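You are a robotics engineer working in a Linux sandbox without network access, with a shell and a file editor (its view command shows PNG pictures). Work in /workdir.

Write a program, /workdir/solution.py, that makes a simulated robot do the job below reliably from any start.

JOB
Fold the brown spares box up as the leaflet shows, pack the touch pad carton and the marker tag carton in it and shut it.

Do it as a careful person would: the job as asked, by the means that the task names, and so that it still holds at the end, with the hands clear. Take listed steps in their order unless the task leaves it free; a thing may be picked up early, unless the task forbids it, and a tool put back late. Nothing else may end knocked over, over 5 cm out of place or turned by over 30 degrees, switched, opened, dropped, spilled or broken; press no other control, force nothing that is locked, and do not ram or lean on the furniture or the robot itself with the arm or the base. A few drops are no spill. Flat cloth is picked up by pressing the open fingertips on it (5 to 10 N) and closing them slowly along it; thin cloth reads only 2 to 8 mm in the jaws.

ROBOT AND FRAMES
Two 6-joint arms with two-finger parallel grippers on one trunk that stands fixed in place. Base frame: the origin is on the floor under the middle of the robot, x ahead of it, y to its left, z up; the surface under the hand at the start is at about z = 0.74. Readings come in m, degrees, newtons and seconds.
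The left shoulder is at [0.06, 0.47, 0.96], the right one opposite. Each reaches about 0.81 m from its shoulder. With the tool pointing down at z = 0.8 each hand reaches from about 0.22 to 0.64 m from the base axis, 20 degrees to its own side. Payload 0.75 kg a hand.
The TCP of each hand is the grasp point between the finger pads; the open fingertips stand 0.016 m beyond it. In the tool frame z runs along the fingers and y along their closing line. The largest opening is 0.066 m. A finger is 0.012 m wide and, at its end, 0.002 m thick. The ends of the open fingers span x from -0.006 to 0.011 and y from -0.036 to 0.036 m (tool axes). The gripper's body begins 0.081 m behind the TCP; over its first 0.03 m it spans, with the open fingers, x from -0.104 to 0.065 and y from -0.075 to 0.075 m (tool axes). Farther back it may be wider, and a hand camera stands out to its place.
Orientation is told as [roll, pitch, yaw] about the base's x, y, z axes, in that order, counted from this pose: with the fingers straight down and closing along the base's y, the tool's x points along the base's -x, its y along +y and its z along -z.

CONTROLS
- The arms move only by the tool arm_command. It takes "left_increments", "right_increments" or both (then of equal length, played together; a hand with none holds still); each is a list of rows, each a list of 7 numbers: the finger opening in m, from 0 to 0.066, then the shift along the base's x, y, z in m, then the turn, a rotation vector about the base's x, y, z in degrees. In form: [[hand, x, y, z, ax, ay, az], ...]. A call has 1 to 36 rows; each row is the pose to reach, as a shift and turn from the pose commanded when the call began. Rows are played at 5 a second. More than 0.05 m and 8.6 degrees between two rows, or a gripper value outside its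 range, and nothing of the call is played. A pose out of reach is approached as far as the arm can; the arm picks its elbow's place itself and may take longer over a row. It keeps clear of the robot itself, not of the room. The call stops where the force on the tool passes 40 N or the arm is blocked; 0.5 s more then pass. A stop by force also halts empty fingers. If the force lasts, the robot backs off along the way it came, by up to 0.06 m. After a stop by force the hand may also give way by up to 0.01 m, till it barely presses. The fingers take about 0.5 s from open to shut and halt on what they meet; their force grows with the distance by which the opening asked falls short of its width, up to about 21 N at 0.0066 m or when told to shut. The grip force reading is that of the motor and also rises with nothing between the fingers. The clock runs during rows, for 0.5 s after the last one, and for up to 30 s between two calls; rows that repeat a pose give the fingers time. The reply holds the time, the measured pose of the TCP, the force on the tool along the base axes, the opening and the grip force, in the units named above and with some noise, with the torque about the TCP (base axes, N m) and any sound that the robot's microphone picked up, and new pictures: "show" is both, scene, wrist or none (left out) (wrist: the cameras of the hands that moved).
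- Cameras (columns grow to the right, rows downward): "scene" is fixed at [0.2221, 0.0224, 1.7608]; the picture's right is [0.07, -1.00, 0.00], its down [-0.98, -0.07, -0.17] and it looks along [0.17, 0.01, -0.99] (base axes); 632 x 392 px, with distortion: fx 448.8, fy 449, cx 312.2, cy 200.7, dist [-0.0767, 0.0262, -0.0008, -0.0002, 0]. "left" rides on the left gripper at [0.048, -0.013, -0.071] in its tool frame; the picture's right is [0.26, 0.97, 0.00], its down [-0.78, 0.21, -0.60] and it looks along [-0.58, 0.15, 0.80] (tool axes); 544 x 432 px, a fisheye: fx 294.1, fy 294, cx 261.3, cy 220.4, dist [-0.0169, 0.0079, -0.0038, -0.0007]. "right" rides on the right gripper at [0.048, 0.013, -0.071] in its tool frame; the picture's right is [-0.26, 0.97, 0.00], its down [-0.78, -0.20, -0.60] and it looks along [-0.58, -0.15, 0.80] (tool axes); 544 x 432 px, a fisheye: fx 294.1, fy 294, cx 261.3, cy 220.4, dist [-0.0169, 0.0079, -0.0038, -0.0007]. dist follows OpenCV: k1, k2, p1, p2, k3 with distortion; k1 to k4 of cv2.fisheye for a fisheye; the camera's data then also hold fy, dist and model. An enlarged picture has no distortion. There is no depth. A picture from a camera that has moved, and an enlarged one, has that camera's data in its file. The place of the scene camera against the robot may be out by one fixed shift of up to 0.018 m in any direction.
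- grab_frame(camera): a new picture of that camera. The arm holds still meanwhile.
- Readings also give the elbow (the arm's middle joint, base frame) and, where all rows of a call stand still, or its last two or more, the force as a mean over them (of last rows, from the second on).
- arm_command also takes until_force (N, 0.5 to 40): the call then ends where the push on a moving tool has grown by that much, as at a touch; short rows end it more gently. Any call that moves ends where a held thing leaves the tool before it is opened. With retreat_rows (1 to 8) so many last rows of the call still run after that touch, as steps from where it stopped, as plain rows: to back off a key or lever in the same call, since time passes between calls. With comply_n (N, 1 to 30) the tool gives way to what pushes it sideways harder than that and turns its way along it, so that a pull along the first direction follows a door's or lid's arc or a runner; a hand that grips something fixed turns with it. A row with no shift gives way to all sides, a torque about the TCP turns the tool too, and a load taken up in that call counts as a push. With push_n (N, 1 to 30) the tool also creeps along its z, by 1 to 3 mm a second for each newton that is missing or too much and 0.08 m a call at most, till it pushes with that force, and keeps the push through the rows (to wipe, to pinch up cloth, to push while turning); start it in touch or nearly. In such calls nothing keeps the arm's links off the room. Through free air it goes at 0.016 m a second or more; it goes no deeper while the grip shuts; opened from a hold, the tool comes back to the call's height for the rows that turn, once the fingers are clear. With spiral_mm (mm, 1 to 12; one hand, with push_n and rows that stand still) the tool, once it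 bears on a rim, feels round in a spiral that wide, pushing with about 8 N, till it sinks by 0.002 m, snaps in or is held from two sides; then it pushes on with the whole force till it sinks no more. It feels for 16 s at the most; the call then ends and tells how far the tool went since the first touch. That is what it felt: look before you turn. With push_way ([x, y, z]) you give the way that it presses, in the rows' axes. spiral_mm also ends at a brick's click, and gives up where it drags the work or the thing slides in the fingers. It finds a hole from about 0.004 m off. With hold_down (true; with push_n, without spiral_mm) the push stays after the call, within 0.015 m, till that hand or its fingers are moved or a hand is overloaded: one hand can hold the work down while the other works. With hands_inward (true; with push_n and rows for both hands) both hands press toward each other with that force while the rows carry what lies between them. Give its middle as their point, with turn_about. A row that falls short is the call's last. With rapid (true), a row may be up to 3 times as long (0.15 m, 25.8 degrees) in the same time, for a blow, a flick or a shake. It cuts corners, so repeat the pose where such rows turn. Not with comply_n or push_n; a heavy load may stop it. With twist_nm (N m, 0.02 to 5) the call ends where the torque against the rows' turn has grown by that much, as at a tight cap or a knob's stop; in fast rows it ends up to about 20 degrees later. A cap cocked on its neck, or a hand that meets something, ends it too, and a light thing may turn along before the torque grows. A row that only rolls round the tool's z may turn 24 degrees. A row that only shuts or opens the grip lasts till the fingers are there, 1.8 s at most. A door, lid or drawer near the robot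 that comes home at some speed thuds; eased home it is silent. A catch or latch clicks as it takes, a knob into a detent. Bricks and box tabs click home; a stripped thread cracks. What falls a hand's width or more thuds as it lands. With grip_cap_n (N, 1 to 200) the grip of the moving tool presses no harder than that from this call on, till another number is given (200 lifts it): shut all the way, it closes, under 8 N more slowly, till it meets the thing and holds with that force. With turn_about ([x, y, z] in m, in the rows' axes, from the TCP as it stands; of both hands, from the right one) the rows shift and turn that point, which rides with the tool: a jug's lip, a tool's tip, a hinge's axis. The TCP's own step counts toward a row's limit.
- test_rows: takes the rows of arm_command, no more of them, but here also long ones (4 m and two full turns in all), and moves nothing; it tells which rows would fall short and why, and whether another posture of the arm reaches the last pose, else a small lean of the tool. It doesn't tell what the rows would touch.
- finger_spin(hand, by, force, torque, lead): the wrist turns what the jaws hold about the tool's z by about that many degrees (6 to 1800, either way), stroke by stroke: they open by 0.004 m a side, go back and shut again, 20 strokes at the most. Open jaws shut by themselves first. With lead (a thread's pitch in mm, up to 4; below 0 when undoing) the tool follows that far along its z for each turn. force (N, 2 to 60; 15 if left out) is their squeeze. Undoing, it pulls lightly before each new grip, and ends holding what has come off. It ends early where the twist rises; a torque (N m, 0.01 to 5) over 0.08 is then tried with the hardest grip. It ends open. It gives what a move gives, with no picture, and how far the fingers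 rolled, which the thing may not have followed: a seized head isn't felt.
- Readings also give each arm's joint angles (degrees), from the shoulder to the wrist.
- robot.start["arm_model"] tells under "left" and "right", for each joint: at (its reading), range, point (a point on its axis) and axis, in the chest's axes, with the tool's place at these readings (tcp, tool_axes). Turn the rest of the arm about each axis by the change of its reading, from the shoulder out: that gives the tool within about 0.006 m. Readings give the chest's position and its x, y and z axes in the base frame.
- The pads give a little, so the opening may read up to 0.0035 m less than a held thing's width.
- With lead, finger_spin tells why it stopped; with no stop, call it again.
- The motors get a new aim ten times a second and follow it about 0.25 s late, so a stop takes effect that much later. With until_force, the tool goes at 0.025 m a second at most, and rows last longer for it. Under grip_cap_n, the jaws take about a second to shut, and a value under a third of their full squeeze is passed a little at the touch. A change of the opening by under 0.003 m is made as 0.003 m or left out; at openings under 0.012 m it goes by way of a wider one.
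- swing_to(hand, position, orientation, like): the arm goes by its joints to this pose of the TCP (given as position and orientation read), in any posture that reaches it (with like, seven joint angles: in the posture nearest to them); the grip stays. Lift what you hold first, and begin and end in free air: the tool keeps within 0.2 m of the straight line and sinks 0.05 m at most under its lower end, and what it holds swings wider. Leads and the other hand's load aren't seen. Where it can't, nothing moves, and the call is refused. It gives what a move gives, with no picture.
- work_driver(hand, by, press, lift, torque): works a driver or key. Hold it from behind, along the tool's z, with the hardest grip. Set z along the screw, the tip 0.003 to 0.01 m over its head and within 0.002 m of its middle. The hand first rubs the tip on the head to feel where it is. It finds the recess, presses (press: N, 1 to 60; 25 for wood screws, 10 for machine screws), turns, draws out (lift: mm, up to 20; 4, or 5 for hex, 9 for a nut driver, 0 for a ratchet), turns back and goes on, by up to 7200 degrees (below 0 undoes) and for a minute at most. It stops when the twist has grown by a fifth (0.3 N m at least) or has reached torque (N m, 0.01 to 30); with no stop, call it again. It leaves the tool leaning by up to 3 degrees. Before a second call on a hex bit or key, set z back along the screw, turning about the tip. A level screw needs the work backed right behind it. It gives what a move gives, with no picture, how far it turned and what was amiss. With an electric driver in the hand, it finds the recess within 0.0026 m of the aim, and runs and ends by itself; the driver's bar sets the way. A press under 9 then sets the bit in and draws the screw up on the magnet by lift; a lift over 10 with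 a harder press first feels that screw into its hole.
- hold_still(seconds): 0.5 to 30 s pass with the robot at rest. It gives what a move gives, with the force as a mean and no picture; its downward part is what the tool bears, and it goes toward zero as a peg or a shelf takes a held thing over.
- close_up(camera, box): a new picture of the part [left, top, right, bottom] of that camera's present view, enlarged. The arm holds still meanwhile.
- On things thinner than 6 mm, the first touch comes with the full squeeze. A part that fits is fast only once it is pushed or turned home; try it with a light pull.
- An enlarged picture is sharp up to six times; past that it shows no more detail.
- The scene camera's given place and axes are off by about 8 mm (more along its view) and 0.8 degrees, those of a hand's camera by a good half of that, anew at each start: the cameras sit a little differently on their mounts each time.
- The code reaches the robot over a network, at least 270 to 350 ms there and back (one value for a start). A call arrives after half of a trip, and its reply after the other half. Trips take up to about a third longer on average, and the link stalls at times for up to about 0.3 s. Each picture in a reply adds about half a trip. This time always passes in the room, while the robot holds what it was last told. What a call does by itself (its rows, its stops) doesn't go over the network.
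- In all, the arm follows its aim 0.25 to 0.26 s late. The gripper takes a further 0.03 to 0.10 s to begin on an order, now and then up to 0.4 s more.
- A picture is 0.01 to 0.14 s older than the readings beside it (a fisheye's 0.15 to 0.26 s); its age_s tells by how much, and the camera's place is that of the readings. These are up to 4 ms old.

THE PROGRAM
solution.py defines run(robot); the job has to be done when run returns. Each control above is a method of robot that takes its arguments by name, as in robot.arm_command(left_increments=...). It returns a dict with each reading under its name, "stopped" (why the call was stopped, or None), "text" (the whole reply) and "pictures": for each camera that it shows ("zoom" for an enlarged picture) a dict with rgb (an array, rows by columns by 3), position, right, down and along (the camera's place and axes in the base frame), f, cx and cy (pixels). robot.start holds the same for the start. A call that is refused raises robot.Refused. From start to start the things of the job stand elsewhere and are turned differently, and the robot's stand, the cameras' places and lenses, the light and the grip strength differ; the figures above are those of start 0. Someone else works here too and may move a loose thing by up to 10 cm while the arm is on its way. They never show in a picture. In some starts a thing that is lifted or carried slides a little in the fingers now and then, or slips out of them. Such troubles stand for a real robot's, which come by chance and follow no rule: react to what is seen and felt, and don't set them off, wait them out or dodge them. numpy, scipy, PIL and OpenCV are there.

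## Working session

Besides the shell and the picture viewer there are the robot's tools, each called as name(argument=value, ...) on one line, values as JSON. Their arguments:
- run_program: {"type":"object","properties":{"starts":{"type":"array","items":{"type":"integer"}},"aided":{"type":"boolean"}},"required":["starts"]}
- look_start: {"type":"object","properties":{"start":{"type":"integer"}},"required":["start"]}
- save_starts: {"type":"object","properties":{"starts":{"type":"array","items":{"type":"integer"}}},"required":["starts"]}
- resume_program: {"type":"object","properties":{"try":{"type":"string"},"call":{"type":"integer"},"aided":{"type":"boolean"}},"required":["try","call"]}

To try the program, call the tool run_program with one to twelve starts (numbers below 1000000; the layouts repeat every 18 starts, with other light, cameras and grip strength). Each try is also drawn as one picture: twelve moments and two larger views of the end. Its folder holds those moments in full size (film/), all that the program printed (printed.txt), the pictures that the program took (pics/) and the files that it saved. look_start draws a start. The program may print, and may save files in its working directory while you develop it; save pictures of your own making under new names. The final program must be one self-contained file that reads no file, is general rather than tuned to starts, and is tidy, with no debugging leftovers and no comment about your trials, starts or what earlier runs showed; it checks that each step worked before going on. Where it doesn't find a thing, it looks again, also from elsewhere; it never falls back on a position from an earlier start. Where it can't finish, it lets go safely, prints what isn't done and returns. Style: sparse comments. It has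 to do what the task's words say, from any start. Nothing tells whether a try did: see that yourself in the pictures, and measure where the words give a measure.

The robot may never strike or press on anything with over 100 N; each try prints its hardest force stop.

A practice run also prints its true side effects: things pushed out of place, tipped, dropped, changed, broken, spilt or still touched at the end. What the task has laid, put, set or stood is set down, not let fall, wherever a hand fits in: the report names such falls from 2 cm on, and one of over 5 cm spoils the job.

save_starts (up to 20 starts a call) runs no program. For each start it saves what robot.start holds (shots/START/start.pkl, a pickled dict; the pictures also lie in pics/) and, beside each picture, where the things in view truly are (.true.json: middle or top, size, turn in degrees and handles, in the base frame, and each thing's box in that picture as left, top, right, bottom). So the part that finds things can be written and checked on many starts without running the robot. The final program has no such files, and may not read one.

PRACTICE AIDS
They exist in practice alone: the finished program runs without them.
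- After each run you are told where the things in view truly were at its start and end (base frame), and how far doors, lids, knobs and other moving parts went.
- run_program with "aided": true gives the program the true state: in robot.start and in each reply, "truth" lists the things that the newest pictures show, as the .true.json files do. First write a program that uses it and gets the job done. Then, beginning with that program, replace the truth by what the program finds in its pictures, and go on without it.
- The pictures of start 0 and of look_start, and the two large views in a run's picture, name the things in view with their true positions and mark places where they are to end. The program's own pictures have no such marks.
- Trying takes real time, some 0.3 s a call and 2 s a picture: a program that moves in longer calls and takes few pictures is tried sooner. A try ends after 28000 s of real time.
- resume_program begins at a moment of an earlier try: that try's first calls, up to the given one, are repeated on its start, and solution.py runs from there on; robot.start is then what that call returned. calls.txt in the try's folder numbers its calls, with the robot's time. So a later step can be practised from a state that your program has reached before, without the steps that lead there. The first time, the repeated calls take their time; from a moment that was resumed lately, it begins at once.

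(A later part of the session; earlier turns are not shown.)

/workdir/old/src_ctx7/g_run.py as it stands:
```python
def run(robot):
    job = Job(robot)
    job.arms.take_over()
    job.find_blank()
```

```bash
cd /workdir && cat src/e_eyes.py src/g_run.py dbg.py m.py
```

```text
# Looking

# TCP, lean toward x and y, and yaw of the left hand's views of the flat blank; the right hand's are mirrored.
CALIBRATION_VIEWS = (
    ((340, 200, 140), 10, 0, -90), ((440, 290, 160), 0, 35, -60), ((470, 130, 120), 0, 40, -90),
    ((400, 130, 110), -35, 0, 0), ((330, 170, 220), 0, 10, 0), ((420, 130, 110), 20, 10, 60),
    ((440, 250, 180), -30, 40, 115), ((420, 250, 130), 15, 30, 140),
)
ARM_SPREAD = vec(1, 1, 1, 2, 2, 3, 3, 3, 3, 0.3, 0.3, 1, 1, 1)
MOUNT_SPREAD = vec(3, 3, 3, 0.5, 0.5, 0.5)
SCENE_SPREAD = vec(12, 12, 12, 0.8, 0.8, 0.8)
FINGER_CORNERS = np.array([(8.5, -33.1, 16), (8.5, 33.1, 16)])


def finger_corners(pictures):
    """Pixels of the open fingertips' inner corners, which stay dark in all pictures of a hand."""
    first, corners = pictures[0], []
    light = np.exp(np.max([picture.light for picture in pictures], axis=0))
    for inward, guess in zip((0.4, -0.4), first.project(FINGER_CORNERS, first.seat)):
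        window = guess + np.dstack(np.meshgrid(*[np.arange(-32, 32, 0.25)] * 2))
        level = sample(light, window)
        dark = window[level < np.percentile(level, 5) * 0.55 + np.percentile(level, 70) * 0.45]
        corners.append(dark[np.argmax(dark @ (inward, -1))])
    return np.array(corners)


class Eyes:
    """Takes pictures and knows where the cameras truly are."""

    def __init__(self, robot, arms):
        self.robot, self.arms = robot, arms
        self.mount = {camera: np.zeros(6) for camera in ('left', 'right', 'scene')}
        self.scene = self.develop('scene', robot.start['pictures']['scene'])

    @staticmethod
    def place(picture, error, mount):
        """True pose of a picture's camera, given the errors of its arm and of its mount."""
        if picture.source == 'scene':
            return Pose(picture.given.p + mount[:3], rot(*mount[3:]) @ picture.given.R)
        return true_tool(picture.source, picture.joints, error) * picture.seat.nudged(mount)

    def develop(self, source, data):
        picture = Picture(data)
        picture.source = source
        if source in HANDS:
            picture.joints = joints(source, self.arms.reading(source))
            picture.seat = self.arms.reading(source).inverse() * picture.given
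        return self.recall(picture)

    def recall(self, picture):
        picture.camera = self.place(picture, self.arms.error.get(picture.source), self.mount[picture.source])
        return picture

    def from_hands(self, ways, **options):
        """Moves the hands, lets them settle and returns their pictures."""
        self.arms.go({hand: [*own[:-1], replace(own[-1], wait=2)] for hand, own in ways.items()}, show=True, **options)
        return [self.develop(hand, self.arms.reply['pictures'][hand]) for hand in ways]

    def overview(self):
        self.arms.go({hand: [BASE.way((300, 500 * side, 260), leaning(0, 0, -10 * side), 66, free=True, wait=2)]
                      for hand, side in HANDS.items()}, cap=200)
        return self.develop('scene', self.robot.grab_frame(camera='scene')['pictures']['scene'])

    def close_up(self, points):
        """Enlarged scene picture that holds the points."""
        pixels, size = self.recall(self.scene).project(points), vec(*self.scene.table.shape[::-1])
        corners = np.clip([pixels.min(0) - 12, pixels.max(0) + 12], 0, size - 1)
        reply = self.robot.close_up(camera='scene', box=[int(v) for v in corners.ravel()])
        return self.develop('scene', reply['pictures']['zoom'])

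    def calibrate(self, blank):
        """Fits joint offsets and camera mounts to views of the flat blank; returns its pose, or None."""
        pictures = [self.close_up(blank.world([(x, y, 0) for x in (-135, 135) for y in (-196, 352)]))]
        for (x, y, z), to_x, to_y, yaw in CALIBRATION_VIEWS:
            pictures += self.from_hands({hand: [BASE.way((x, y * side, z), leaning(to_x, to_y * side, yaw * side), 66, free=True)]
                                         for hand, side in HANDS.items()})
        return self.adjust(blank, pictures)

    def adjust(self, blank, pictures):
        views = {hand: [picture for picture in pictures if picture.source == hand] for hand in HANDS}
        corners = {hand: finger_corners(own) for hand, own in views.items()}

        def split(change):
            errors = dict(zip(HANDS, change[3:31].reshape(2, 14)))
            return slid(blank, change), errors, dict(zip(self.mount, change[31:].reshape(3, 6)))

        def predict(change):
            pose, errors, mounts = split(change)
            return [self.place(p, errors.get(p.source), mounts[p.source]) for p in pictures], panels(pose, {})

        def fingers(change):
            mounts = split(change)[2]
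            return np.ravel([own[0].project(FINGER_CORNERS, own[0].seat.nudged(mounts[hand])) - corners[hand]
                             for hand, own in views.items()])

        spread = np.r_[20, 20, 2, ARM_SPREAD, ARM_SPREAD, MOUNT_SPREAD, MOUNT_SPREAD, SCENE_SPREAD]
        change, contours = fit_edges(pictures, BOX_SLABS, CARD_HUE, predict, spread, (60, 36, 18, 8, 4, 3), fingers)
        shifts = [abs(contour.shift[contour.found]) for contour in contours]
        if sum(len(shift) > 30 and np.median(shift) < 1.2 for shift in shifts) < 0.7 * len(pictures):
            return None
        pose, self.arms.error, self.mount = split(change)
        return pose


# The order of work

@dataclass
class Step:
    """An action that is repeated till nothing is lacking; after its last try, the slack may be."""
    name: str
    act: Callable
    lacking: Callable
    worked: tuple = ()
    slack: float = 0
    tries: int = 6


def plan(job):
    def bend(name, act, angle, slack, *others, **how):
        return Step(f'folding the {name}', act, lambda: angle - job.folds[name], (name, *others), slack, **how)

    return [
        Step('sliding the blank within reach', job.move_home, lambda: job.astray() - 9, slack=12, tries=8),
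        *(bend(f'{flank} side', partial(job.fold_side, sx), 82, 8, f'{flank} front ear', f'{flank} back ear', tries=10)
          for sx, flank in FLANK.items()),
        *(bend(f'{FLANK[sx]} {END[sy]} ear', partial(job.fold_ear, sx, sy), 82 + 4 * sy, 8, tries=5) for sx in FLANK for sy in END),
        Step('locking the front wall', job.fold_front, lambda: max(job.front_lacking(), 2 - job.arms.heard.count('click')),
             ('front wall',), slack=2, tries=8),
        bend('back wall', job.raise_back, 25, 5),
        *(bend(f'{flank} wing', partial(job.fold_wing, sx), 80, 6, 'back wall') for sx, flank in FLANK.items()),
        bend('flap', job.fold_flap, 46, 10, 'back wall'),
        Step('packing the cartons', job.pack, lambda: len(job.unpacked()), tries=12),
        Step('shutting the lid', job.close_lid, lambda: job.gape() - 3, ('back wall', 'flap', 'far wing', 'near wing'), 3, 14),
    ]


def attempt(job, act):
    """Returns whether an action ran to its end; if not, the hands let go."""
    try:
        act()
        return True
    except Trouble as trouble:
        print(f'Looking again, since {trouble}.')
        job.let_go()
        return False


def carry_out(job, step):
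    smooth = True
    for _ in range(step.tries):
        if step.lacking() <= 0:
            return
        displaced = job.astray() > (28 if smooth else 14) and job.gape() > NEARLY_SHUT
        smooth = attempt(job, job.move_home if displaced else step.act)
        job.survey(step.worked)
    if step.lacking() > step.slack:
        raise Trouble(f'{step.name} did not succeed')


def run(robot):
    job = Job(robot)
    todo = plan(job)
    try:
        if not any(attempt(job, job.find_blank) and job.box for _ in range(4)):
            raise Trouble('the flat blank was not found')
        while todo:
            carry_out(job, todo[0])
            todo.pop(0)
        print('The box is folded, packed and shut.')
    except (Trouble, robot.Refused) as trouble:
        print(f'Stopping, since {trouble}. Not done: {", ".join(step.name for step in todo)}.')
        with suppress(Trouble):
            job.let_go()


# ---- development only ----
import pickle, os
np.set_printoptions(precision=1, suppress=True, linewidth=200)
SHORT={'left side':'near side','right side':'far side','left front ear':'near front ear','right front ear':'far front ear','left back ear':'near back ear','right back ear':'far back ear','front wall':'front wall','wall top':'wall top','inner wall':'inner wall','back wall':'back wall','lid':'lid','left lid wing':'near wing','right lid wing':'far wing','lid flap':'flap'}
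ABBR={'near side':'Ns','far side':'Fs','near front ear':'NF','far front ear':'FF','near back ear':'NB','far back ear':'FB','front wall':'fw','wall top':'wt','inner wall':'iw','back wall':'bw','lid':'lid','near wing':'Nw','far wing':'Fw','flap':'fl'}
MID={'far side':(110.6,0),'near side':(-110.6,0),'far front ear':(110.6,-118),'near front ear':(-110.6,-118),'far back ear':(110,115.6),'near back ear':(-110,115.6),'front wall':(0,-115.6),'wall top':(0,-143),'inner wall':(0,-170),'back wall':(0,115.6),'lid':(0,226.2),'flap':(0,332.5)}
def true_state(truth,old={}):
    T={t['name']:t for t in truth or []}; b=T.get('brown spares box')
    if not b: return None,{}
    a={v:T['brown spares box '+k]['now'] for k,v in SHORT.items() if 'brown spares box '+k in T}; C={v:vec(*T['brown spares box '+k]['centre'])*1e3 for k,v in SHORT.items() if 'brown spares box '+k in T}
    c0=vec(*b['centre'])*1e3
    if 'lid' in a and 'back wall' not in a:
        c=C['lid']-c0; v=complex(c@vec(-sin(b['yaw']),cos(b['yaw']),0)-91.6,c[2])/(48.1+86.5*np.exp(1j*np.radians(a['lid']))); a['back wall']=float(np.degrees(np.angle(v)))
    F=panels(Pose(),a); P=[vec(0,0)]; Q=[c0[:2]]
    def known(k): return k=='floor' or (k in a and known(CREASES[k][0]))
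    for k in MID:
        if k in C and known(k): P.append(F[k].world((*MID[k],1.5))[:2]); Q.append(C[k][:2])
    P=np.array(P)@[1,1j]; Q=np.array(Q)@[1,1j]
    z=((Q-Q.mean())*np.conj(P-P.mean())).sum()+1e4*np.exp(1j*np.radians(b['yaw'])); z/=abs(z); c=Q.mean()-z*P.mean()
    return Pose.on_table(c.real,c.imag,np.degrees(np.angle(z))),a
def xyz(P): return vec(*P.p[:2],heading(P.R[:,0]))
def short(a): return ' '.join('%s=%.0f'%(ABBR[k],a[k]) for k in ABBR if abs(a.get(k,0))>1.5)
class Spy:
    def __init__(s,robot): s.r=robot; s.start=dict(robot.start,pictures={'scene':{**RESUME['scene'],'rgb':np.full((392,632,3),128,np.uint8)}}) if RESUME else robot.start; s.Refused=robot.Refused; s.n=RESUME['n'] if RESUME else 0; s.truth=robot.start.get('truth'); s.time=robot.start['time']; s.angles=dict(RESUME['job'][1]) if RESUME else {}; s.last={}
    def __getattr__(s,k):
        def f(**kw):
            r=getattr(s.r,k)(**kw); s.n+=1; s.truth=r.get('truth') or s.truth; s.time=r.get('time',s.time)
            s.angles.update(true_state(r.get('truth'))[1])
            if TRACE and k!='close_up': trace(s,k,kw,r)
            if r.get('stopped'): print('  #%d STOP'%s.n,r['stopped'][:90])
            if 'heard' in r['text']: print('  #%d'%s.n,re.findall('heard:.*',r['text']))
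            return r
        return f
PICS=[]; STATES={}; TAG=['']
_develop=Eyes.develop
def develop(self,source,data):
    p=_develop(self,source,data)
    if not DRY and JOB[0]: PICS.append(dict(tag=TAG[0],n=self.robot.n,source=source,data={**data,'rgb':cv2.imencode('.png',data['rgb'])[1]},joints=getattr(p,'joints',None),camera=(p.camera.p,p.camera.R),truth=self.robot.truth,angles=dict(self.robot.angles),gauge=(GAUGE[0].p,GAUGE[0].R),belief=(((JOB[0].box or BASE).p,(JOB[0].box or BASE).R),dict(JOB[0].folds))))
    return p
Eyes.develop=develop
DRY=False; RESUME=None; TRACE=True; JOB=[None]; GAUGE=[Pose()]; LINES=[]
def trace(s,k,kw,r):
    j=JOB[0]; P,a=true_state(r.get('truth'))
    if DRY or not j or not j.box: return
    B=GAUGE[0]*P if P else j.box; t='#%d t%.0f %s %s'%(s.n,s.time,TAG[0],xyz(B)); old=j.arms.reply; j.arms.reply=r
    for h in HANDS:
        if h+'_increments' in kw: t+=' %s%s o%.1f F%s'%(h[0].upper(),B.local(j.arms.tip(h)),j.arms.gap(h),np.round(vec(*r[h+'_contact_force'])@B.R).astype(int))
    j.arms.reply=old; b=[x for x in r['truth'] if x['name']=='brown spares box'][0] if P else {'tilt':0}
    LINES.append(t+(' tilt%.0f'%b['tilt'] if b['tilt']>0.8 else '')+' '+short({k:v for k,v in a.items() if abs(v-s.last.get(k,0))>1 and not s.last.update({k:v})}))
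def pk(P): return P and (P.p,P.R)
def save_state(j,name):
    A=j.arms; STATES[name]=dict(n=j.eyes.robot.n,job=(pk(j.box),dict(j.folds),j.things,pk(j.home),j.off_table,dict(j.shortfall)),error=A.error,mount=j.eyes.mount,moving=dict(A.moving),gauge=pk(GAUGE[0]),
        sent={h:pk(P) for h,P in A.sent.items()},goal={h:vars(w) for h,w in A.goal.items()},heard=A.heard,scene={**j.eyes.scene.data,'rgb':None})
def load_state(j):
    S=RESUME; A=j.arms; j.box,j.folds,j.things=Pose(*S['job'][0]),dict(S['job'][1]),S['job'][2]; A.error,j.eyes.mount,A.moving,A.heard=S['error'],S['mount'],S['moving'],S['heard']; GAUGE[0]=Pose(*S['gauge']); j.home=Pose(*S['job'][3]); j.off_table,j.shortfall=S['job'][4:6]
    A.sent={h:Pose(*v) for h,v in S['sent'].items()}; A.asked={h:(P,66) for h,P in A.sent.items()}; A.unsure=False; A.goal={h:Way(**v) for h,v in S['goal'].items()}
_run=run
VERBOSE=False
_survey=Job.survey; _carry=carry_out; _find=Job.find_blank; _attempt=attempt; _measure=measure_box
def measure_box(*a):
    r=_measure(*a)
    if r[2]<0.9: print('  fit %.2f'%r[2])
    return r
def survey(j,worked):
    name=TAG[0]; TAG[0]+='.'; _survey(j,worked); TAG[0]=name; R=j.eyes.robot; t='== %s #%d %s %s'%(name,R.n,xyz(j.box),short({k:j.folds[k] for k in worked+('lid',)*('back wall' in worked)+FRONT*('front wall' in worked)}))
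    if R.truth and not DRY:
        d=xyz((GAUGE[0]*true_state(R.truth)[0]).inverse()*j.box); e={k:j.folds[k]-v for k,v in R.angles.items()}
        bad=('POSE%s'%d if abs(d*(1,1,3)).max()>2.2 else '')+' '.join('%s%+.0f'%(ABBR[k],v) for k,v in e.items() if abs(v)>(4 if k in worked else 9))
        if bad: t+=' ERR '+bad
    LINES.append(t); SUMMARY.append(t)
def attempt(j,act):
    TAG[0]=getattr(act,'func',act).__name__+''.join('%+d'%v for v in getattr(act,'args',())); save_state(j,str(len(STATES))); STATES[str(len(STATES)-1)]['step']=STEP[0]; LINES.append('-- state %d'%(len(STATES)-1))
    n=j.eyes.robot.n; ok=_attempt(j,act)
    if not ok: print('  (in %s, state %d, #%d-%d)'%(TAG[0],len(STATES)-1,n,j.eyes.robot.n))
    return ok
def find_blank(j):
    TAG[0]='cal'
    if RESUME: load_state(j); j.survey(()) if 'pack' in RESUME['step'] else 0; return
    _find(j)
    if j.box and j.eyes.robot.truth and not DRY: GAUGE[0]=j.box*true_state(j.eyes.robot.truth)[0].inverse()
STEP=['']; SUMMARY=[]; COUNT=[]
def carry_out(j,step):
    if RESUME and not STEP[0] and step.name!=RESUME['step']: return
    if RESUME and RESUME['last'] and RESUME['last'] in STEP[0]: return
    STEP[0]=step.name; n=len(SUMMARY)
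    try: _carry(j,step)
    finally: COUNT.append(len(SUMMARY)-n)
_init=Job.__init__
def init(j,robot): _init(j,robot); JOB[0]=j
Job.survey,Job.find_blank,Job.__init__=survey,find_blank,init
def run(robot):
    try: _run(Spy(robot))
    finally:
        print('tries',''.join(map(str,COUNT)),*[s for s in SUMMARY[:-1] if 'ERR' in s][:4],*SUMMARY[-1:],sep='\n')
        if not DRY: pickle.dump(dict(pics=PICS,states=STATES),open('log.pkl','wb')); open('trace.txt','w').write('\n'.join(LINES))
```

```bash
cd /workdir && sed -n 1,330p src/f_job.py
```

```text
# The job

WORK_PLACE = Pose.on_table(395, 35, 0)
ACROSS = pointing((0, 0, -1), (-1, 0, 0))
BLANK_HULL = ConvexHull(mirrored([(83, -196), (135, -148), (135, 143), (122, 305), (66, 352)])).equations
SIDE_WIDTH = 48.3
NEAREST_X = 265
NEARLY_SHUT = 22


def toward_shoulder(hand, point):
    """Orientation for touching a point from above, leaning as much as its distance needs."""
    away = (point - shoulder(hand))[:2]
    lean = np.interp(norm(away), (280, 400, 480, 640), (-15, 8, 8, 30))
    return rot(z=heading(away)) @ rot(y=-lean) @ DOWN


def off_blank(blank, points):
    """How far each point lies outside the flat blank."""
    return (blank.local(points)[:, :2] @ BLANK_HULL[:, :2].T + BLANK_HULL[:, 2]).max(1)


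def room_round(blank, things):
    return off_blank(blank, things).min(initial=99)


def distances(things, point):
    return np.linalg.norm((things - point)[:, :2], axis=1)


def work_place(things):
    places = [Pose((dx, dy, 0)) * WORK_PLACE for dx in (0, -15) for dy in range(0, 41, 10)]
    return max(places, key=lambda place: min(room_round(place, things), 15) - norm(place.p - WORK_PLACE.p) / 10)


def drag_route(start, home, things):
    """Poses of the blank on a way home that keeps off the things, and where to press on it."""
    turn = np.clip(wrap(-heading(start.R[:, 0])), -70, 70)
    goal = Pose(home.p, start.turned(turn).R)
    axis = start.R.T @ rot(z=-turn / 2)[:, 1]
    for middle, half in ((135, 160), (100, 130), (55, 115)):
        spots = {hand: vec(0, middle, 3) + half * side * axis for hand, side in HANDS.items()}
        if abs(half * axis[0]) < 62 and start.world(spots['left'])[0] > 275:
            break
    shifts = [vec(dx, dy, 0) for dx in range(-90, 91, 30) for dy in range(-30, 91, 30)]
    routes = []
    for stops in [[start, goal]] + [[start, Pose(start.p + s, start.R), Pose(start.p + s, goal.R), goal] for s in shifts]:
        route = [between(a, b, part) for a, b in zip(stops, stops[1:]) for part in np.arange(1, 7) / 6]
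        if all(pose.world(spot)[0] > 275 for pose in route for spot in spots.values()) or len(stops) == 2:
            length = sum(norm(a.p - b.p) for a, b in zip(stops, stops[1:]))
            routes.append((min(min(room_round(pose, things) for pose in route[2:]), 8) - length / 100 - len(stops), route))
    return max(routes, key=lambda scored: scored[0])[1], spots


class Job:
    def __init__(self, robot):
        self.arms = Arms(robot)
        self.eyes = Eyes(robot, self.arms)
        self.go = self.arms.go
        self.box = self.home = self.doubted = self.things = self.off_table = None
        self.folds, self.shortfall, self.views = dict.fromkeys(CREASES, 0.0), dict.fromkeys(CREASES, 0.0), []

    # Knowing the state

    def find_blank(self):
        self.arms.take_over()
        overview = self.eyes.overview()
        blank = search_box(overview, WORK_PLACE, {}, range(-180, 180, 3))
        self.box = blank and self.eyes.calibrate(blank)
        if self.box:
            self.note_things(self.eyes.recall(overview))
            self.home = work_place(self.things)

    def note_things(self, overview):
        things, self.off_table = clutter(overview)
        hidden = render(BOX_SLABS, panels(self.box, self.folds), overview.camera.p, things)[1] > 0
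        self.things = things[(off_blank(self.box, things) > 12) & ~hidden]

    def survey(self, worked):
        """Measures the box from three sides; where it does not show as expected, seeks it and looks again."""
        def view(y, z, lean):
            return [Pose(self.box.p).way((-72, y, z), leaning(0, lean), 66, free=True)]

        for needed in (0.85, 0.8, 0.6):
            self.views = self.eyes.from_hands({'left': view(330, 310, 30), 'right': view(-245, 248, -30)}, cap=200)
            if self.arms.unsure:
                self.arms.take_over()
            self.views.append(self.eyes.close_up(self.box.world(list(product((-140, 140), (-200, 355), (0, 120))))))
            box, folds, fit = measure_box(self.views, self.box, self.folds, worked)
            if fit > needed:
                self.box, self.folds = box, folds
                return
            self.box = search_box(self.eyes.overview(), self.box, self.folds, range(-45, 46, 3)) or self.box
        raise Trouble('the box does not look as it should')

    def approach(self, ways, cap=200, carrying=False):
        """Brings the hands near the box and makes sure that it still lies where it was seen."""
        seen, _, fit = fit_box(self.eyes.from_hands(ways, cap=cap, carrying=carrying), self.box, self.folds, (24, 10, 5))
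        confirmed = self.doubted and norm(self.doubted.p - self.box.p) < 4
        self.doubted = None
        if not confirmed and (fit < 0.5 or norm(seen.p - self.box.p) > 6):
            self.doubted = self.box
            raise Trouble('the box seems to have moved')

    def astray(self):
        off = self.home.inverse() * self.box
        return max(abs(off.p).max(), 3.6 * abs(heading(off.R[:, 0])))

    def front_lacking(self):
        return 255 - sum(self.folds[name] for name in FRONT)

    def gape(self):
        return 180 - self.folds['back wall'] - self.folds['lid']

    def further(self, crease):
        """By how many degrees a crease has sprung back too far from square in the tries so far."""
        if self.folds[crease] > 60:
            self.shortfall[crease] = min(self.shortfall[crease] + 90 - self.folds[crease], 12)
        return self.shortfall[crease]

    def let_go(self):
        """Eases and opens both hands, and draws them back clear of the work."""
        ways = {}
        for hand in HANDS:
            here = replace(self.arms.here(hand), opening=min(self.arms.gap(hand) + 25, 66))
            back = replace(here, point=here.point - 50 * here.R[:, 2], step=10)
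            ways[hand] = [here.raised(2, wait=3), back, back.raised(max(TABLE + 130 - back.point[2], 0))]
        self.go(ways, cap=200)

    # Steps

    def move_home(self):
        if self.front_lacking() > 0:
            self.drag()
        else:
            self.approach({'right': [self.hold_front(110, 44, free=True), self.hold_front(75, 44)]})
            self.pull_home()
            self.release_front()

    def drag(self):
        """Slides the blank over the table under two fingertips."""
        route, spots = drag_route(self.box, self.home, self.things)

        def press(hand, point, height=0, **how):
            return Pose().way(point + vec(0, 0, height), toward_shoulder(hand, point), 0, **how)

        def stroke(hand):
            points = [pose.world(spots[hand]) for pose in [self.box] + route]
            travel = points[-1] - points[-7]
            points.append(points[-1] + unit(travel) * min(9 + 0.2 * norm(travel), 0.8 * norm(travel)))
            ways = [press(hand, points[0], 15, wait=1), press(hand, points[0], force=(0, 0, -8), step=5)]
            ways += [press(hand, end, force=5 * unit(end - start) + vec(0, 0, -8), step=8) for start, end in zip(points, points[1:])]
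            return ways + [press(hand, points[-1], height) for height in (0, 30, 90)]

        self.approach({hand: [press(hand, self.box.world(spots[hand]), 85, free=True)] for hand in HANDS})
        self.go({hand: stroke(hand) for hand in HANDS})
        self.box = route[-1]

    def fold_side(self, sx):
        if self.folds[f'{FLANK[sx]} side'] < 14:
            self.prise_side(sx)
        else:
            self.raise_side(sx)

    def prise_side(self, sx):
        """Gets a side off the table: one hand pinches its edge up a little, then the other rolls it higher."""
        lifter, roller = ('left', 'right')[::sx]
        press, lean_in, level, start = (0, 0, -21), (-3.5, 0, -21), -3.2, -1.5

        def lift(tilt, opening, z=2, **how):
            return self.box.turned(90 - 90 * sx).way((72.5, 68, z), rot(y=-tilt) @ ACROSS, opening, 1, **how)

        def roll(tilt, opening, z=2, x=81, **how):
            R = rot(y=-tilt) @ rot(x=np.interp(tilt, (3, 22), (25, 8))) @ ACROSS
            return self.box.turned(90 - 90 * sx).way((x, -68, z), R, opening, 1, across=8.5, **how)

        def edge(angle, tilt):
            """The side's edge as seen from the finger on the floor: along the jaws and across them."""
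            return vec(5.5 + SIDE_WIDTH * cos(angle), SIDE_WIDTH * sin(angle) - 3) @ rot(z=tilt)[:2, :2]

        def span(tilt):
            return edge(brentq(lambda angle: edge(angle, tilt)[1] - edge(8, start)[1], -12, tilt + 46), tilt)[0]

        self.approach({lifter: [lift(level, 66, 120, free=True), lift(level, 66, 60)],
                       roller: [roll(start, 58, 120, free=True), roll(start, 58, 60)]})
        self.go({lifter: [lift(level, 66, 15, wait=2), lift(level, 66, 3, step=4), lift(level, 66, force=press)],
                 roller: [roll(start, 58, 15), roll(start, 58, 3, step=4), roll(start, 58, force=press)]})
        self.go({lifter: [lift(level, 0, gap=62, wait=5, force=lean_in)]}, cap=8)
        self.go({lifter: [lift(tilt, 0, gap=self.arms.gap(lifter), force=lean_in, wait=tilt < 0)
                          for tilt in (-2.8, -2.4, -2, -1.6, -1.2, -0.8, -0.4, 0, 1, 2, 3.5)]})
        if sx * self.box.local(self.arms.tip(lifter, -1))[0] < 129:
            raise Trouble('the edge slipped off the finger')
        self.go({roller: [roll(start, 0, gap=53, wait=5, force=lean_in)]}, cap=10)
        self.go({lifter: [lift(3, 66, 3, wait=1), lift(3, 66, 30), self.box.turned(90 - 90 * sx).way((71, 170, 120), ACROSS, 66)]})
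        slack = self.arms.gap(roller) - span(start)
        for tilts in np.split(np.linspace(start, 50, 24)[1:], [7]):
            if self.arms.gap(roller) < 30:
                raise Trouble('the edge slipped off the finger')
            self.go({roller: [roll(tilt, 0, gap=span(tilt) + slack, force=lean_in) for tilt in tilts]})
        x = sx * self.box.local(self.arms.tip(roller, 1, 8.5))[0]
        self.go({roller: [roll(25, 0, x=x, gap=self.arms.gap(roller) + 1, force=(0, 0, -12)),
                          roll(25, 62, 6, x, wait=2), roll(20, 62, 90, x)]})
        self.folds[f'{FLANK[sx]} side'] = 25

    def raise_side(self, sx):
        """Pushes a side well past upright, since it springs back, while the other hand holds the floor down."""
        pusher, holder = ('left', 'right')[::sx]
        R, y, aim = rot(x=-20) @ ACROSS, 22, 148 - 3 * sx + 0.5 * self.further(f'{FLANK[sx]} side')

        def frame():
            return self.box.turned(90 - 90 * sx)

        def hold(z, push=0, press=0, **how):
            return frame().way((-40, -35, z), leaning(-15, -26), 0, force=(push, 0, -press), **how)

        def outside(z, **how):
            return frame().way((142, y, z), R, 40, -1, **how)

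        def under(angle):
            point = (86 + SIDE_WIDTH * cos(angle), y, np.interp(angle, (25, 45, 80), (6, 15, 30)))
            return frame().way(point, R, 40, -1, force=(-min(angle / 8, 6), 0, 1), step=5)

        def spring(angle):
            return 0.049 * angle + 1.2 + np.interp(angle, (135, 150), (0, 7))

        def over(angle, force, **how):
            inward, radius = vec(-sin(angle), 0, cos(angle)), np.interp(angle, (90, 125), (33, 40))
            point = vec(86.5 + radius * cos(angle), y, 2.5 + radius * sin(angle)) - 1.5 * inward
            return frame().way(point, R, 40, -1, force=force * inward, **how)

        self.approach({holder: [hold(100, free=True), hold(55)], pusher: [outside(120, free=True), outside(60)]})
        self.go({holder: [hold(15), hold(4, step=5), hold(2, 0, 22)], pusher: [outside(30), outside(6, wait=1), under(25)]})
        self.go({holder: [hold(2, 3, 22), hold(2, 4, 22)],
                 pusher: [under(angle) for angle in (35, 45, 55, 65, 80)] + [over(90, spring(90), step=5)]})
        self.go({pusher: [over(angle, spring(angle), step=5) for angle in np.linspace(95, aim, 10)]})
        force = spring(aim)
        for _ in range(2):
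            tip = frame().local(self.arms.tip(pusher, -1))
            short = aim - heading((tip[0] - 86.5, tip[2] - 2.5)) - 2
            if short < 3:
                break
            force += min(0.6 * short, 3)
            self.go({pusher: [over(aim, force, wait=1)]})
        self.arms.dwell(5)
        self.go({holder: [hold(2, 2, 22), hold(2, 0, 22)],
                 pusher: [over(angle, spring(angle) / 4, step=8) for angle in (130, 110, 90, 75)] + [over(75, 0).raised(70)]})
        self.go({holder: [hold(20), hold(110)]})
        self.folds[f'{FLANK[sx]} side'] = 88

    def fold_ear(self, sx, sy):
        """Sweeps an ear round with one finger and pinches it toward its side, which the other hand holds."""
        pusher, holder = ('left', 'right')[::sy]
        ear, flat = f'{FLANK[sx]} {END[sy]} ear', pointing((0, 0, -1), (sy, 0, 0))
        gap = 24 - 0.7 * self.further(ear)
        R = rot(x=(-25 if (sx, sy) == (1, -1) else -15) * sy) @ flat

        def hold(z, opening, **how):
            point = ((86.5 + 0.05 * z) * sx, -58 if sy > 0 else 42, z)
            return self.box.way(point, rot(y=3 * sx) @ rot(x=22 * sy) @ flat, opening, **how)

        def sweep(angle, opening, **how):
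            along, inward = vec(-sx * sin(angle), sy * cos(angle), 0), vec(-sx * cos(angle), -sy * sin(angle), 0)
            finger = 1.5 + 11 * abs(sin(angle)) + 9 * max(cos(angle), 0)
            point = vec(88.5 * sx, 88.2 * sy, 48) + 32 * along - finger * inward
            return self.box.way(point, R, opening, -sx * sy, depth=21, force=(angle + 30) / 120 * inward, **how)

        def jaws(x, y, z, opening, **how):
            return self.box.way((x * sx, y * sy, z), R, opening, depth=21, **how)

        self.approach({holder: [hold(110, 36, free=True), hold(70, 36)],
                       pusher: [sweep(-35, 0).raised(80, free=True), sweep(-35, 0).raised(45)]})
        self.go({holder: [hold(10, 36, step=10), hold(10, 0, wait=4), hold(7, 0, force=(0, 0, -14))], pusher: [sweep(-35, 0)]})
        self.go({pusher: [sweep(angle, np.interp(angle, (10, 55), (0, 66)), step=7, gradual=True) for angle in range(-25, 116, 10)]
                 + [jaws(67, 62, 48, 46, gradual=True, step=5), jaws(90 - gap / 2, 62, 48, gap, gradual=True, step=2, wait=3)]})
        self.arms.dwell(4)
        self.go({pusher: [jaws(69, 62, 48, 48, gradual=True, step=4)] + [sweep(angle, 66, step=7, gradual=True) for angle in (115, 100, 85, 70)]
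                 + [sweep(70, 66).raised(70)]})
        self.go({holder: [hold(9, 0), hold(9, 30, wait=2), hold(90, 30)]})
        self.folds[ear] = 89

    def fold_front(self):
        if self.front_lacking() > 0:
            self.roll_front()
        else:
            self.seat_front()

    def roll_front(self):
        """Lifts the front wall, rolls the inner wall over the ears and squeezes it home."""
        def hold(z, opening, tilt=0, **how):
            tilted = self.box * Pose((0, 91.6, 0), rot(x=-tilt))
            return tilted.way((-86.5, -56.6, z), rot(x=-14) @ ACROSS, opening, **how)

        def fork(y, z, lean, opening, finger=1, **how):
            return self.box.way((0, y, z), rot(x=lean) @ DOWN, opening, finger, **how)

        def lift(angle, out=0, **how):
            """A finger behind the far end of the wall or, where that is rolled over already, behind its foot."""
            poses, lean = panels(Pose(), {**curl, 'front wall': angle}), np.interp(angle, (20, 85), (52, 45))
            how.update(depth=-out, force=(0, 2 * sin(angle), 2 * cos(angle)), gradual=True)
            if sum(curl.values()) > 60:
                return fork(*poses['front wall'].world((0, -123, 0))[1:], lean, 66, -1, **how)
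            return fork(*poses['inner wall'].world((0, -181.6, 0))[1:], lean, np.interp(angle, (45, 85), (0, 46)), **how)

        def roll(angle):
            top, lean = np.interp(angle, (0, 45, 76, 114), (0, 34, 64, 98)), np.interp(angle, (60, 90, 130), (45, 33, 13))
            onward, force = vec(cos(angle), -sin(angle)), np.interp(angle, (0, 45, 110), (1.5, 3, 5))
            y, z = vec(-91.6, 49.6) + 6.9 * vec(sin(top), cos(top)) + 39 * vec(sin(angle), cos(angle)) - 1.5 * onward
            opening = np.clip((y + 93) / cos(lean), 46 * (angle < 80), 64)
            return fork(y, z, lean, opening, force=(0, max(force * onward[0], 1), force * onward[1]), step=6, gradual=True)

        def astride(y, z, opening, press=0, lean=0, **how):
            return self.box.way((0, y, z), rot(x=lean) @ DOWN, opening, force=(0, 0, -press), **how)

        start, curl = self.folds['front wall'], {name: self.folds[name] for name in FRONT[1:]}
        self.arms.heard = ''
        if start < 25:
            curl = {}
            self.approach({'left': [hold(110, 36, free=True), hold(70, 36)], 'right': [fork(-222, 110, 52, 0, free=True)]})
            self.go({'left': [hold(10, 36, step=10), hold(10, 0, wait=4)] + [hold(10, 0, tilt) for tilt in (4, 8, 12, 16)]})
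            self.go({'right': [fork(-222, 58, 52, 0), fork(-177, 27, 52, 0, step=10)]})
            self.go({'left': [hold(10, 0, tilt) for tilt in (12, 8, 4, 0)] + [hold(7, 0, force=(0, 0, -16))]})
        else:
            self.approach({'left': [hold(110, 36, free=True), hold(70, 36)], 'right': [lift(start - 8, 70).raised(20, free=True)]})
            self.go({'left': [hold(10, 36, step=10), hold(10, 0, wait=4), hold(7, 0, force=(0, 0, -16))]})
            self.go({'right': [lift(start - 8, 50), lift(start - 8, 20, step=8)]})
        self.go({'right': [lift(angle, step=8) for angle in np.linspace(max(start, 20), 84, 9)]})
        self.go({'right': [roll(angle) for angle in (15, 30, 45, 60, 75, 90, 105, 120, 130) if angle > min(sum(curl.values()), 100)]})
        self.go({'right': [astride(-75, 16, 34, 6, step=3, gradual=True), astride(-77.5, 11, 29, 6, step=3, gradual=True, wait=1)]})
        for _ in range(6):
            # Rocking the hand lifts the inner wall, whose tabs drag on the floor.
```

```bash
cd /workdir && sed -n 330,600p src/f_job.py
```

```text
            # Rocking the hand lifts the inner wall, whose tabs drag on the floor.
            self.go({'right': [astride(-87, 11, 0, 2, -6, step=3, turn=2, wait=3), astride(-88, 11, 0, 0, 1, turn=1.2, wait=2)]})
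            if self.arms.gap('right') < 12:
                break
        for squeeze, press in ((13, 24), (10, 26)):
            if self.arms.heard.count('click') < 2:
                self.go({'right': [astride(-88, 9, 0, 12), astride(-88, 4, 0, press, step=2, wait=3), astride(-88, 7, 0)]}, cap=squeeze)
        self.go({'right': [astride(-88, 7, 40, wait=3), astride(-88, 100, 40)]})
        self.go({'left': [hold(9, 0), hold(9, 30, wait=2), hold(90, 30)]})
        self.folds.update(zip(FRONT, (90, 83, 96)))

    def seat_front(self):
        """Presses the rolled wall down, so that its tabs click into the floor."""
        def top(z, press=0, **how):
            return self.box.way((0, -81, z), rot(x=12) @ pointing((0, 0, -1), (1, 0, 0)), 50, force=(0, 0, -press), **how)

        self.approach({'right': [top(110, free=True)]})
        self.go({'right': [top(62, wait=1), top(52, 8, step=4, wait=2), top(52, 16, wait=2), top(56), top(110)]})

    def hold_front(self, z, opening, tilt=0, **how):
        return (self.box * Pose((0, -93, 0), rot(x=tilt))).way((0, 4.8, z), DOWN, opening, **how)

    def pull_home(self):
        self.go({'right': [self.hold_front(12, 44, step=10), self.hold_front(12, 0, wait=4)]})
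        self.box = self.home
        self.go({'right': [self.hold_front(12, 0, step=6)]})

    def release_front(self):
        self.go({'right': [self.hold_front(11, 0), self.hold_front(11, 40, wait=2), self.hold_front(100, 40)]})

    def raise_back(self):
        """Tips the box so that a finger gets under the lid, and swings lid and back wall upright."""
        def under(y, z, push=0, **how):
            return self.box.way((np.interp(y, (200, 330), (0, -25)), y, z), rot(x=-58) @ DOWN, 0, force=(0, -push, 0), **how)

        def arc(angle, **how):
            radius = np.interp(angle, (13, 35, 50, 70, 86), (232, 222, 200, 170, 140))
            return under(91.6 + radius * cos(angle), 1.5 + radius * sin(angle), **how)

        hold = self.hold_front
        self.approach({'right': [hold(110, 44, free=True), hold(75, 44)], 'left': [under(400, 120, free=True)]})
        self.pull_home()
        self.go({'right': [hold(12, 0, tilt) for tilt in (5, 10, 15, 20, 24)]})
        self.go({'left': [under(385, 85), arc(13, step=10)]})
        self.go({'right': [hold(12, 0, tilt) for tilt in (18, 12, 6, 0)] + [hold(9, 0, force=(0, 0, -14))]})
        self.go({'left': [arc(angle, step=12) for angle in range(20, 87, 6)]
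                 + [under(103, 70, 2, step=10), under(102, 50, 3, step=5), under(94, 42, 5, step=4, wait=2)]})
        self.arms.dwell(5)
        self.go({'left': [under(125, 35, step=8), under(200, 60), under(330, 140), under(390, 170), under(390, 270)]})
        self.release_front()
        self.folds['back wall'] = 38

    def fold_wing(self, sx):
        """Pinches a wing and rolls it far over its crease, while the other hand holds the box."""
        def grip(angle, opening, out=0, **how):
            slant = np.interp(angle, (20, 90), (0, 28))
            wing = panels(self.box, self.folds)['lid'] * Pose((81.8 * sx, 278, 1.5), rot(y=-angle * sx))
            return wing.way((27 * sx, 0, 0), rot(z=-slant * sx) @ pointing((0, -1, 0), (0, 0, sx)), opening, depth=-out, **how)

        hold, name = self.hold_front, f'{FLANK[sx]} wing'
        start, aim = self.folds[name], 151 + 0.7 * self.further(name)
        self.approach({'right': [hold(110, 44, free=True), hold(75, 44)], 'left': [grip(start, 60, 100, free=True), grip(start, 60, 60)]})
        self.go({'right': [hold(12, 44, step=10), hold(12, 0, wait=4), hold(9, 0, force=(0, 0, -14))],
                 'left': [grip(start, 60, step=10), grip(start, 0, wait=5)]})
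        self.go({'left': [grip(angle, 0, turn=7) for angle in np.linspace(start, aim, 11)[1:]]})
        self.arms.dwell(5)
        self.go({'left': [grip(angle, 0, turn=7) for angle in (130, 110, 90)] + [grip(90, 30, wait=3), grip(90, 30, 100)]})
        self.release_front()
        self.folds[name] = 85

    def fold_flap(self, aim=110):
        """Bends the flap past square; it springs half way back, which later holds the lid shut."""
        def grip(angle, y, opening, give=0, **how):
            folds = {'back wall': self.folds['back wall'] - give / 2, 'lid': self.folds['lid'] - give / 2, 'flap': angle}
            return panels(self.box, folds)['flap'].way((0, y, 1.5), pointing((0, -1, 0), (0, 0, -1)), opening, **how)

        hold, start = self.hold_front, self.folds['flap']
        give = max(self.folds['back wall'] + self.folds['lid'] - 36, 0)
        self.approach({'right': [hold(110, 44, free=True), hold(75, 44)], 'left': [grip(start, 410, 60, free=True), grip(start, 385, 60)]})
        self.go({'right': [hold(12, 44, step=10), hold(12, 0, wait=4), hold(9, 0, force=(0, 0, -14))],
                 'left': [grip(start, 322, 60, step=10), grip(start, 322, 0, wait=5)]})
        self.go({'left': [grip(start + (aim - start) * part, 322, 0, give * part) for part in np.arange(1, 8) / 7]})
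        self.go({'left': [grip(56 + (aim - 56) * part, 322, 0, give * part) for part in (0.67, 0.33, 0)]
                 + [grip(56, 322, 30, wait=3), grip(56, 395, 30)]})
        self.release_front()
        self.folds['flap'] = 56

    def find_carton(self, carton):
        """Seeks a carton in the pictures at hand, then from further places."""
        self.note_things(self.eyes.overview())
        views = self.views + [self.eyes.close_up(BASE.world(list(product((180, 720), (-450, 140), [0]))))]
        middle = BASE.world((460, -180, 0))
        pose = search_carton(views, carton, middle, 310)
        for x, y, lean in ((300, -300, 0), (460, -300, 0), (520, -200, -25), (400, -80, 0)):
            if not pose:
                views = self.eyes.from_hands({'right': [BASE.way((x, y, 250), leaning(lean, -10), 66, free=True)]})
                pose = search_carton(views, carton, middle, 310)
        if not pose:
            raise Trouble(f'the {carton.name} was not found')
        return pose

    def unpacked(self):
        """The cartons that are not seen lying in their places in the box, with these places."""
        left = []
        for carton, x in zip(CARTONS, (35, -35)):
            slot = self.box * Pose((x, 0, 0))
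            pose = search_carton(self.views, carton, slot.world((0, 0, 3)), 40)
            corners = [(carton.width / 2 * sx, carton.length / 2 * sy, 0) for sx, sy in product((1, -1), repeat=2)]
            if not pose or (abs(slot.local(pose.world(corners)))[:, :2] > (40, 76)).any():
                left.append((carton, slot))
        return left

    def carry_plan(self, pose, slot):
        """The best way to take a carton to its slot: its ease, the carton's frame and the tool's orientation in that."""
        others, plans = self.things[distances(self.things, pose.p) > 80], []
        for turn, flip, pitch in product((0, 180), (1, -1), (20, 26)):
            source, R = pose.turned(turn), rot(x=pitch) @ pointing((0, 0, -1), (flip, 0, 0))
            stops = [(between(source, slot, part), 80) for part in np.linspace(0, 1, 9)] + [(source, 5), (slot, 8)]
            ease = min(margin('right', frame.way((0, 0, z), R, 0)) for frame, z in stops)
            ease = min(ease, (source.world(R @ (0, 0, -100))[0] - NEAREST_X) / 2)
            room = distances(others, source.world((0, -110 - 20 * flip, 0))).min(initial=99)
            plans.append((min(ease, 8) + min(room, 40) / 10 - pitch / 10, ease, source, R))
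        return max(plans, key=lambda plan: plan[0])[1:]

    def fetch(self, carton, pose, slot):
        """Slides a carton, with a fingertip on its top, to where it is easier to take."""
        others = np.vstack([self.things[distances(self.things, pose.p) > 80], self.off_table,
                            self.box.world([(x, -93, 0) for x in range(-90, 91, 30)])])

        def worth(goal):
            room = [distances(others, pose.p + (goal - pose.p) * part).min() for part in (0.25, 0.5, 0.75, 1)]
            ease = self.carry_plan(Pose(goal, pose.R), slot)[0]
            return min(*room, 60) + min(room[-1], 70) + 6 * min(ease, 6) - norm(goal - pose.p) / 10

        def press(point, z, **how):
            return Pose().way(point + vec(0, 0, carton.height + z), toward_shoulder('right', point), 0, **how)

        goal = max((vec(x, y, TABLE) for x in range(360, 541, 30) for y in range(-330, -179, 30)), key=worth)
        self.go({'right': [press(pose.p, 70, free=True), press(pose.p, 12), press(pose.p, -1, force=(0, 0, -5), step=4),
                           press(goal, -1, force=2 * unit(goal - pose.p) + vec(0, 0, -5), step=8), press(goal, 90)]}, cap=200)

    def pack(self):
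        """Takes the next carton by its width and sets it down in the box."""
        carton, slot = self.unpacked()[0]
        pose = self.find_carton(carton)
        ease, source, R = self.carry_plan(pose, slot)
        if ease < 0:
            self.fetch(carton, pose, slot)
            return

        def at(frame, z, opening, **how):
            return frame.way((0, 0, z), R, opening, **how)

        def set_down(frame, z):
            self.go({'right': [at(frame, 30, 0, step=10), at(frame, z, 0, step=4, wait=1)]}, carrying=True)
            self.go({'right': [at(frame, z, width + 6, wait=3), at(frame, 40, width + 6, step=8), at(frame, 100, width + 6)]})

        views = self.eyes.from_hands({'right': [at(source, 130, 66, free=True), at(source, 80, 66)]}, cap=200)
        seen = search_carton(views, carton, source.p, 30)
        turn = seen and wrap(heading(source.R.T @ seen.R[:, 0]), 180)
        if not seen or norm(seen.p - source.p) > 20 or abs(turn) > 15:
            raise Trouble(f'the {carton.name} has moved')
        source = Pose(seen.p, source.turned(turn).R)
        self.go({'right': [at(source, 40, 66), at(source, 6, 66, step=8), at(source, 6, 0, wait=5)]}, cap=14)
        width = self.arms.gap('right')
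        if abs(width + 1 - carton.width) > 6:
            raise Trouble(f'the {carton.name} is not in the fingers')
        try:
            self.approach({'right': [at(source, 82, 0, step=12), at(slot, 82, 0)]}, cap=None, carrying=True)
        except Trouble:
            if self.arms.gap('right') > width - 6:
                self.go({'right': [at(source, 82, 0)]}, carrying=True)
                set_down(source, 6)
            raise
        set_down(slot, 8.5)

    def close_lid(self):
        """The next move toward a shut lid, whose wings and flap have to be bent far enough to go inside."""
        slack_wings = [sx for sx in FLANK if self.folds[f'{FLANK[sx]} wing'] < 74]
        if self.gape() < NEARLY_SHUT:
            self.press_lid()
        elif not slack_wings and self.folds['flap'] > 45:
            self.shut()
        elif self.gape() < 105:
            self.reopen()
        elif slack_wings:
            self.fold_wing(slack_wings[0])
        else:
            self.fold_flap()

    def behind_lid(self, back, lid, reach, lean, **how):
        """The left hand's upper finger on the outside of the lid, so far from its crease."""
        point = panels(Pose(), {'back wall': back, 'lid': lid})['lid'].world((0, 139.7 + reach, -0.5))
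        return self.box.way(point - (np.interp(reach, (120, 250), (0, 30)), 0, 0), rot(x=-lean) @ DOWN, 56, -1, **how)

    def shut(self):
        """Swings the lid over with one hand, bends its flap in with the other and presses it down."""
        R, lid = rot(x=55) @ DOWN, self.behind_lid

        def hook(y, z, **how):
            return self.box.way((0, -86.5 + y, 52 + z), R, 12, 1, **how)

        def swing(angle):
            force = min(2 + angle / 5, 5) * vec(0, -cos(angle), -sin(angle))
            return lid(90, angle, 46, np.interp(angle, (0, 54), (62, 45)), force=force, step=4)

        def backstop(push=0):
            return lid(90, 54, 46, 45, force=(0, -1 - push, -3))

        def fork(gape, flap, out=0, extra=1, push=0, **how):
            """One finger behind the flap and the other on the lid, which gapes by the given angle."""
            poses = panels(Pose(), {'back wall': 90, 'lid': 90 - gape, 'flap': flap})
            point, up = poses['flap'].world((0, 336.8, 0)), -poses['lid'].R[:, 2]
            opening = (poses['lid'].world((0, 300, 0)) - point) @ up / (R[:, 1] @ up)
            return self.box.way(point, R, opening + extra, -1, depth=-out, force=(0, push, -1), gradual=True, **how)

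        bend, flap = np.clip(self.folds['lid'], 0, 50), self.folds['flap']
        start = max(self.folds['back wall'], 38 - bend)
        self.approach({'right': [hook(-30, 50, free=True)], 'left': [lid(15, 0, 260, 62).raised(z, free=True) for z in (130, 50)]})
        self.go({'right': [hook(-12, 10), hook(0, 5, step=5), hook(0, 0, force=(0, 0, -12), step=3)],
                 'left': [lid(20, 0, 250, 62), lid(start - 8, bend, 160 - bend, 62, step=12)]})
        self.go({'left': [lid(back, bend, np.interp(back + 1.3 * bend, (40, 50, 65, 80, 90), (160, 150, 120, 75, 45)), 62, step=12)
                          for back in np.linspace(start, 90, 9)]})
        self.go({'left': [swing(angle) for angle in (10, 20, 30, 38, 46, 54) if angle > bend] + [backstop()]})
        self.go({'right': [hook(0, 3, step=3), hook(-45, 10, step=10), hook(-45, 100), fork(48, flap, extra=8)]
                 + [fork(gape, flap, extra=8, step=8) for gape in (42, 36, 30)]})
        for stage in (((28, flap + 10), (27, 80)), ((26, 92), (24, 102)), ((19, 102), (14, 102), (10, 102))):
            pushes = [min((angle - flap) / 5, 8) for _, angle in stage]
            self.go({'right': [fork(*angles, push=push, step=4) for angles, push in zip(stage, pushes)],
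                     'left': [backstop(push) for push in pushes]})
        self.go({'right': [fork(10, 94, push=3, step=3), fork(10, 88, extra=5, step=3), fork(10, 88, 8, 8).raised(15), fork(10, 88, 30, 8).raised(40)],
                 'left': [backstop(3), backstop()]})
        self.go({'left': [lid(90, 40, 60, 45), lid(90, 0, 80, 45)]})
        self.folds.update({'back wall': 88, 'lid': 82, 'flap': 92})

    def reopen(self):
        """Draws the lid back by its flap, so that the flap can be bent anew."""
        def draw(part, height=0, **how):
            folds = {name: self.folds[name] + (goal - self.folds[name]) * part for name, goal in (('back wall', 25), ('lid', 18))}
            edge = panels(Pose(), {**self.folds, **folds})['flap'].world((0, 352, 3))
            return self.box.way(edge + vec(0, -8, height - 20), rot(x=-15) @ DOWN, 0, **how)

        hold = self.hold_front
        self.approach({'right': [hold(110, 44, free=True), hold(75, 44)], 'left': [draw(-0.1, 70, free=True)]})
        self.go({'right': [hold(12, 44, step=10), hold(12, 0, wait=4), hold(9, 0, force=(0, 0, -14))], 'left': [draw(-0.1)]})
        self.go({'left': [draw(part, step=12) for part in np.linspace(0, 1, 11)]})
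        self.go({'left': [draw(part, step=12) for part in np.linspace(0.9, 0.4, 6)] + [draw(0.4, 70)]})
        self.release_front()
        self.folds.update({'back wall': 22, 'lid': 30})

    def press_lid(self):
        """Presses the lid down till the other finger meets the front wall."""
        def level(z, press=0, **how):
            return self.box.way((0, -87, z), DOWN, 30, -1, force=(0, 0, -press), **how)

        self.approach({'right': [level(140, free=True)]})
        self.go({'right': [level(95), level(60, 4, step=5), level(52, 8, step=3), level(52, 12, wait=3), level(56), level(110)]})
        self.folds.update({'back wall': 89, 'lid': 90, 'flap': 88})
```

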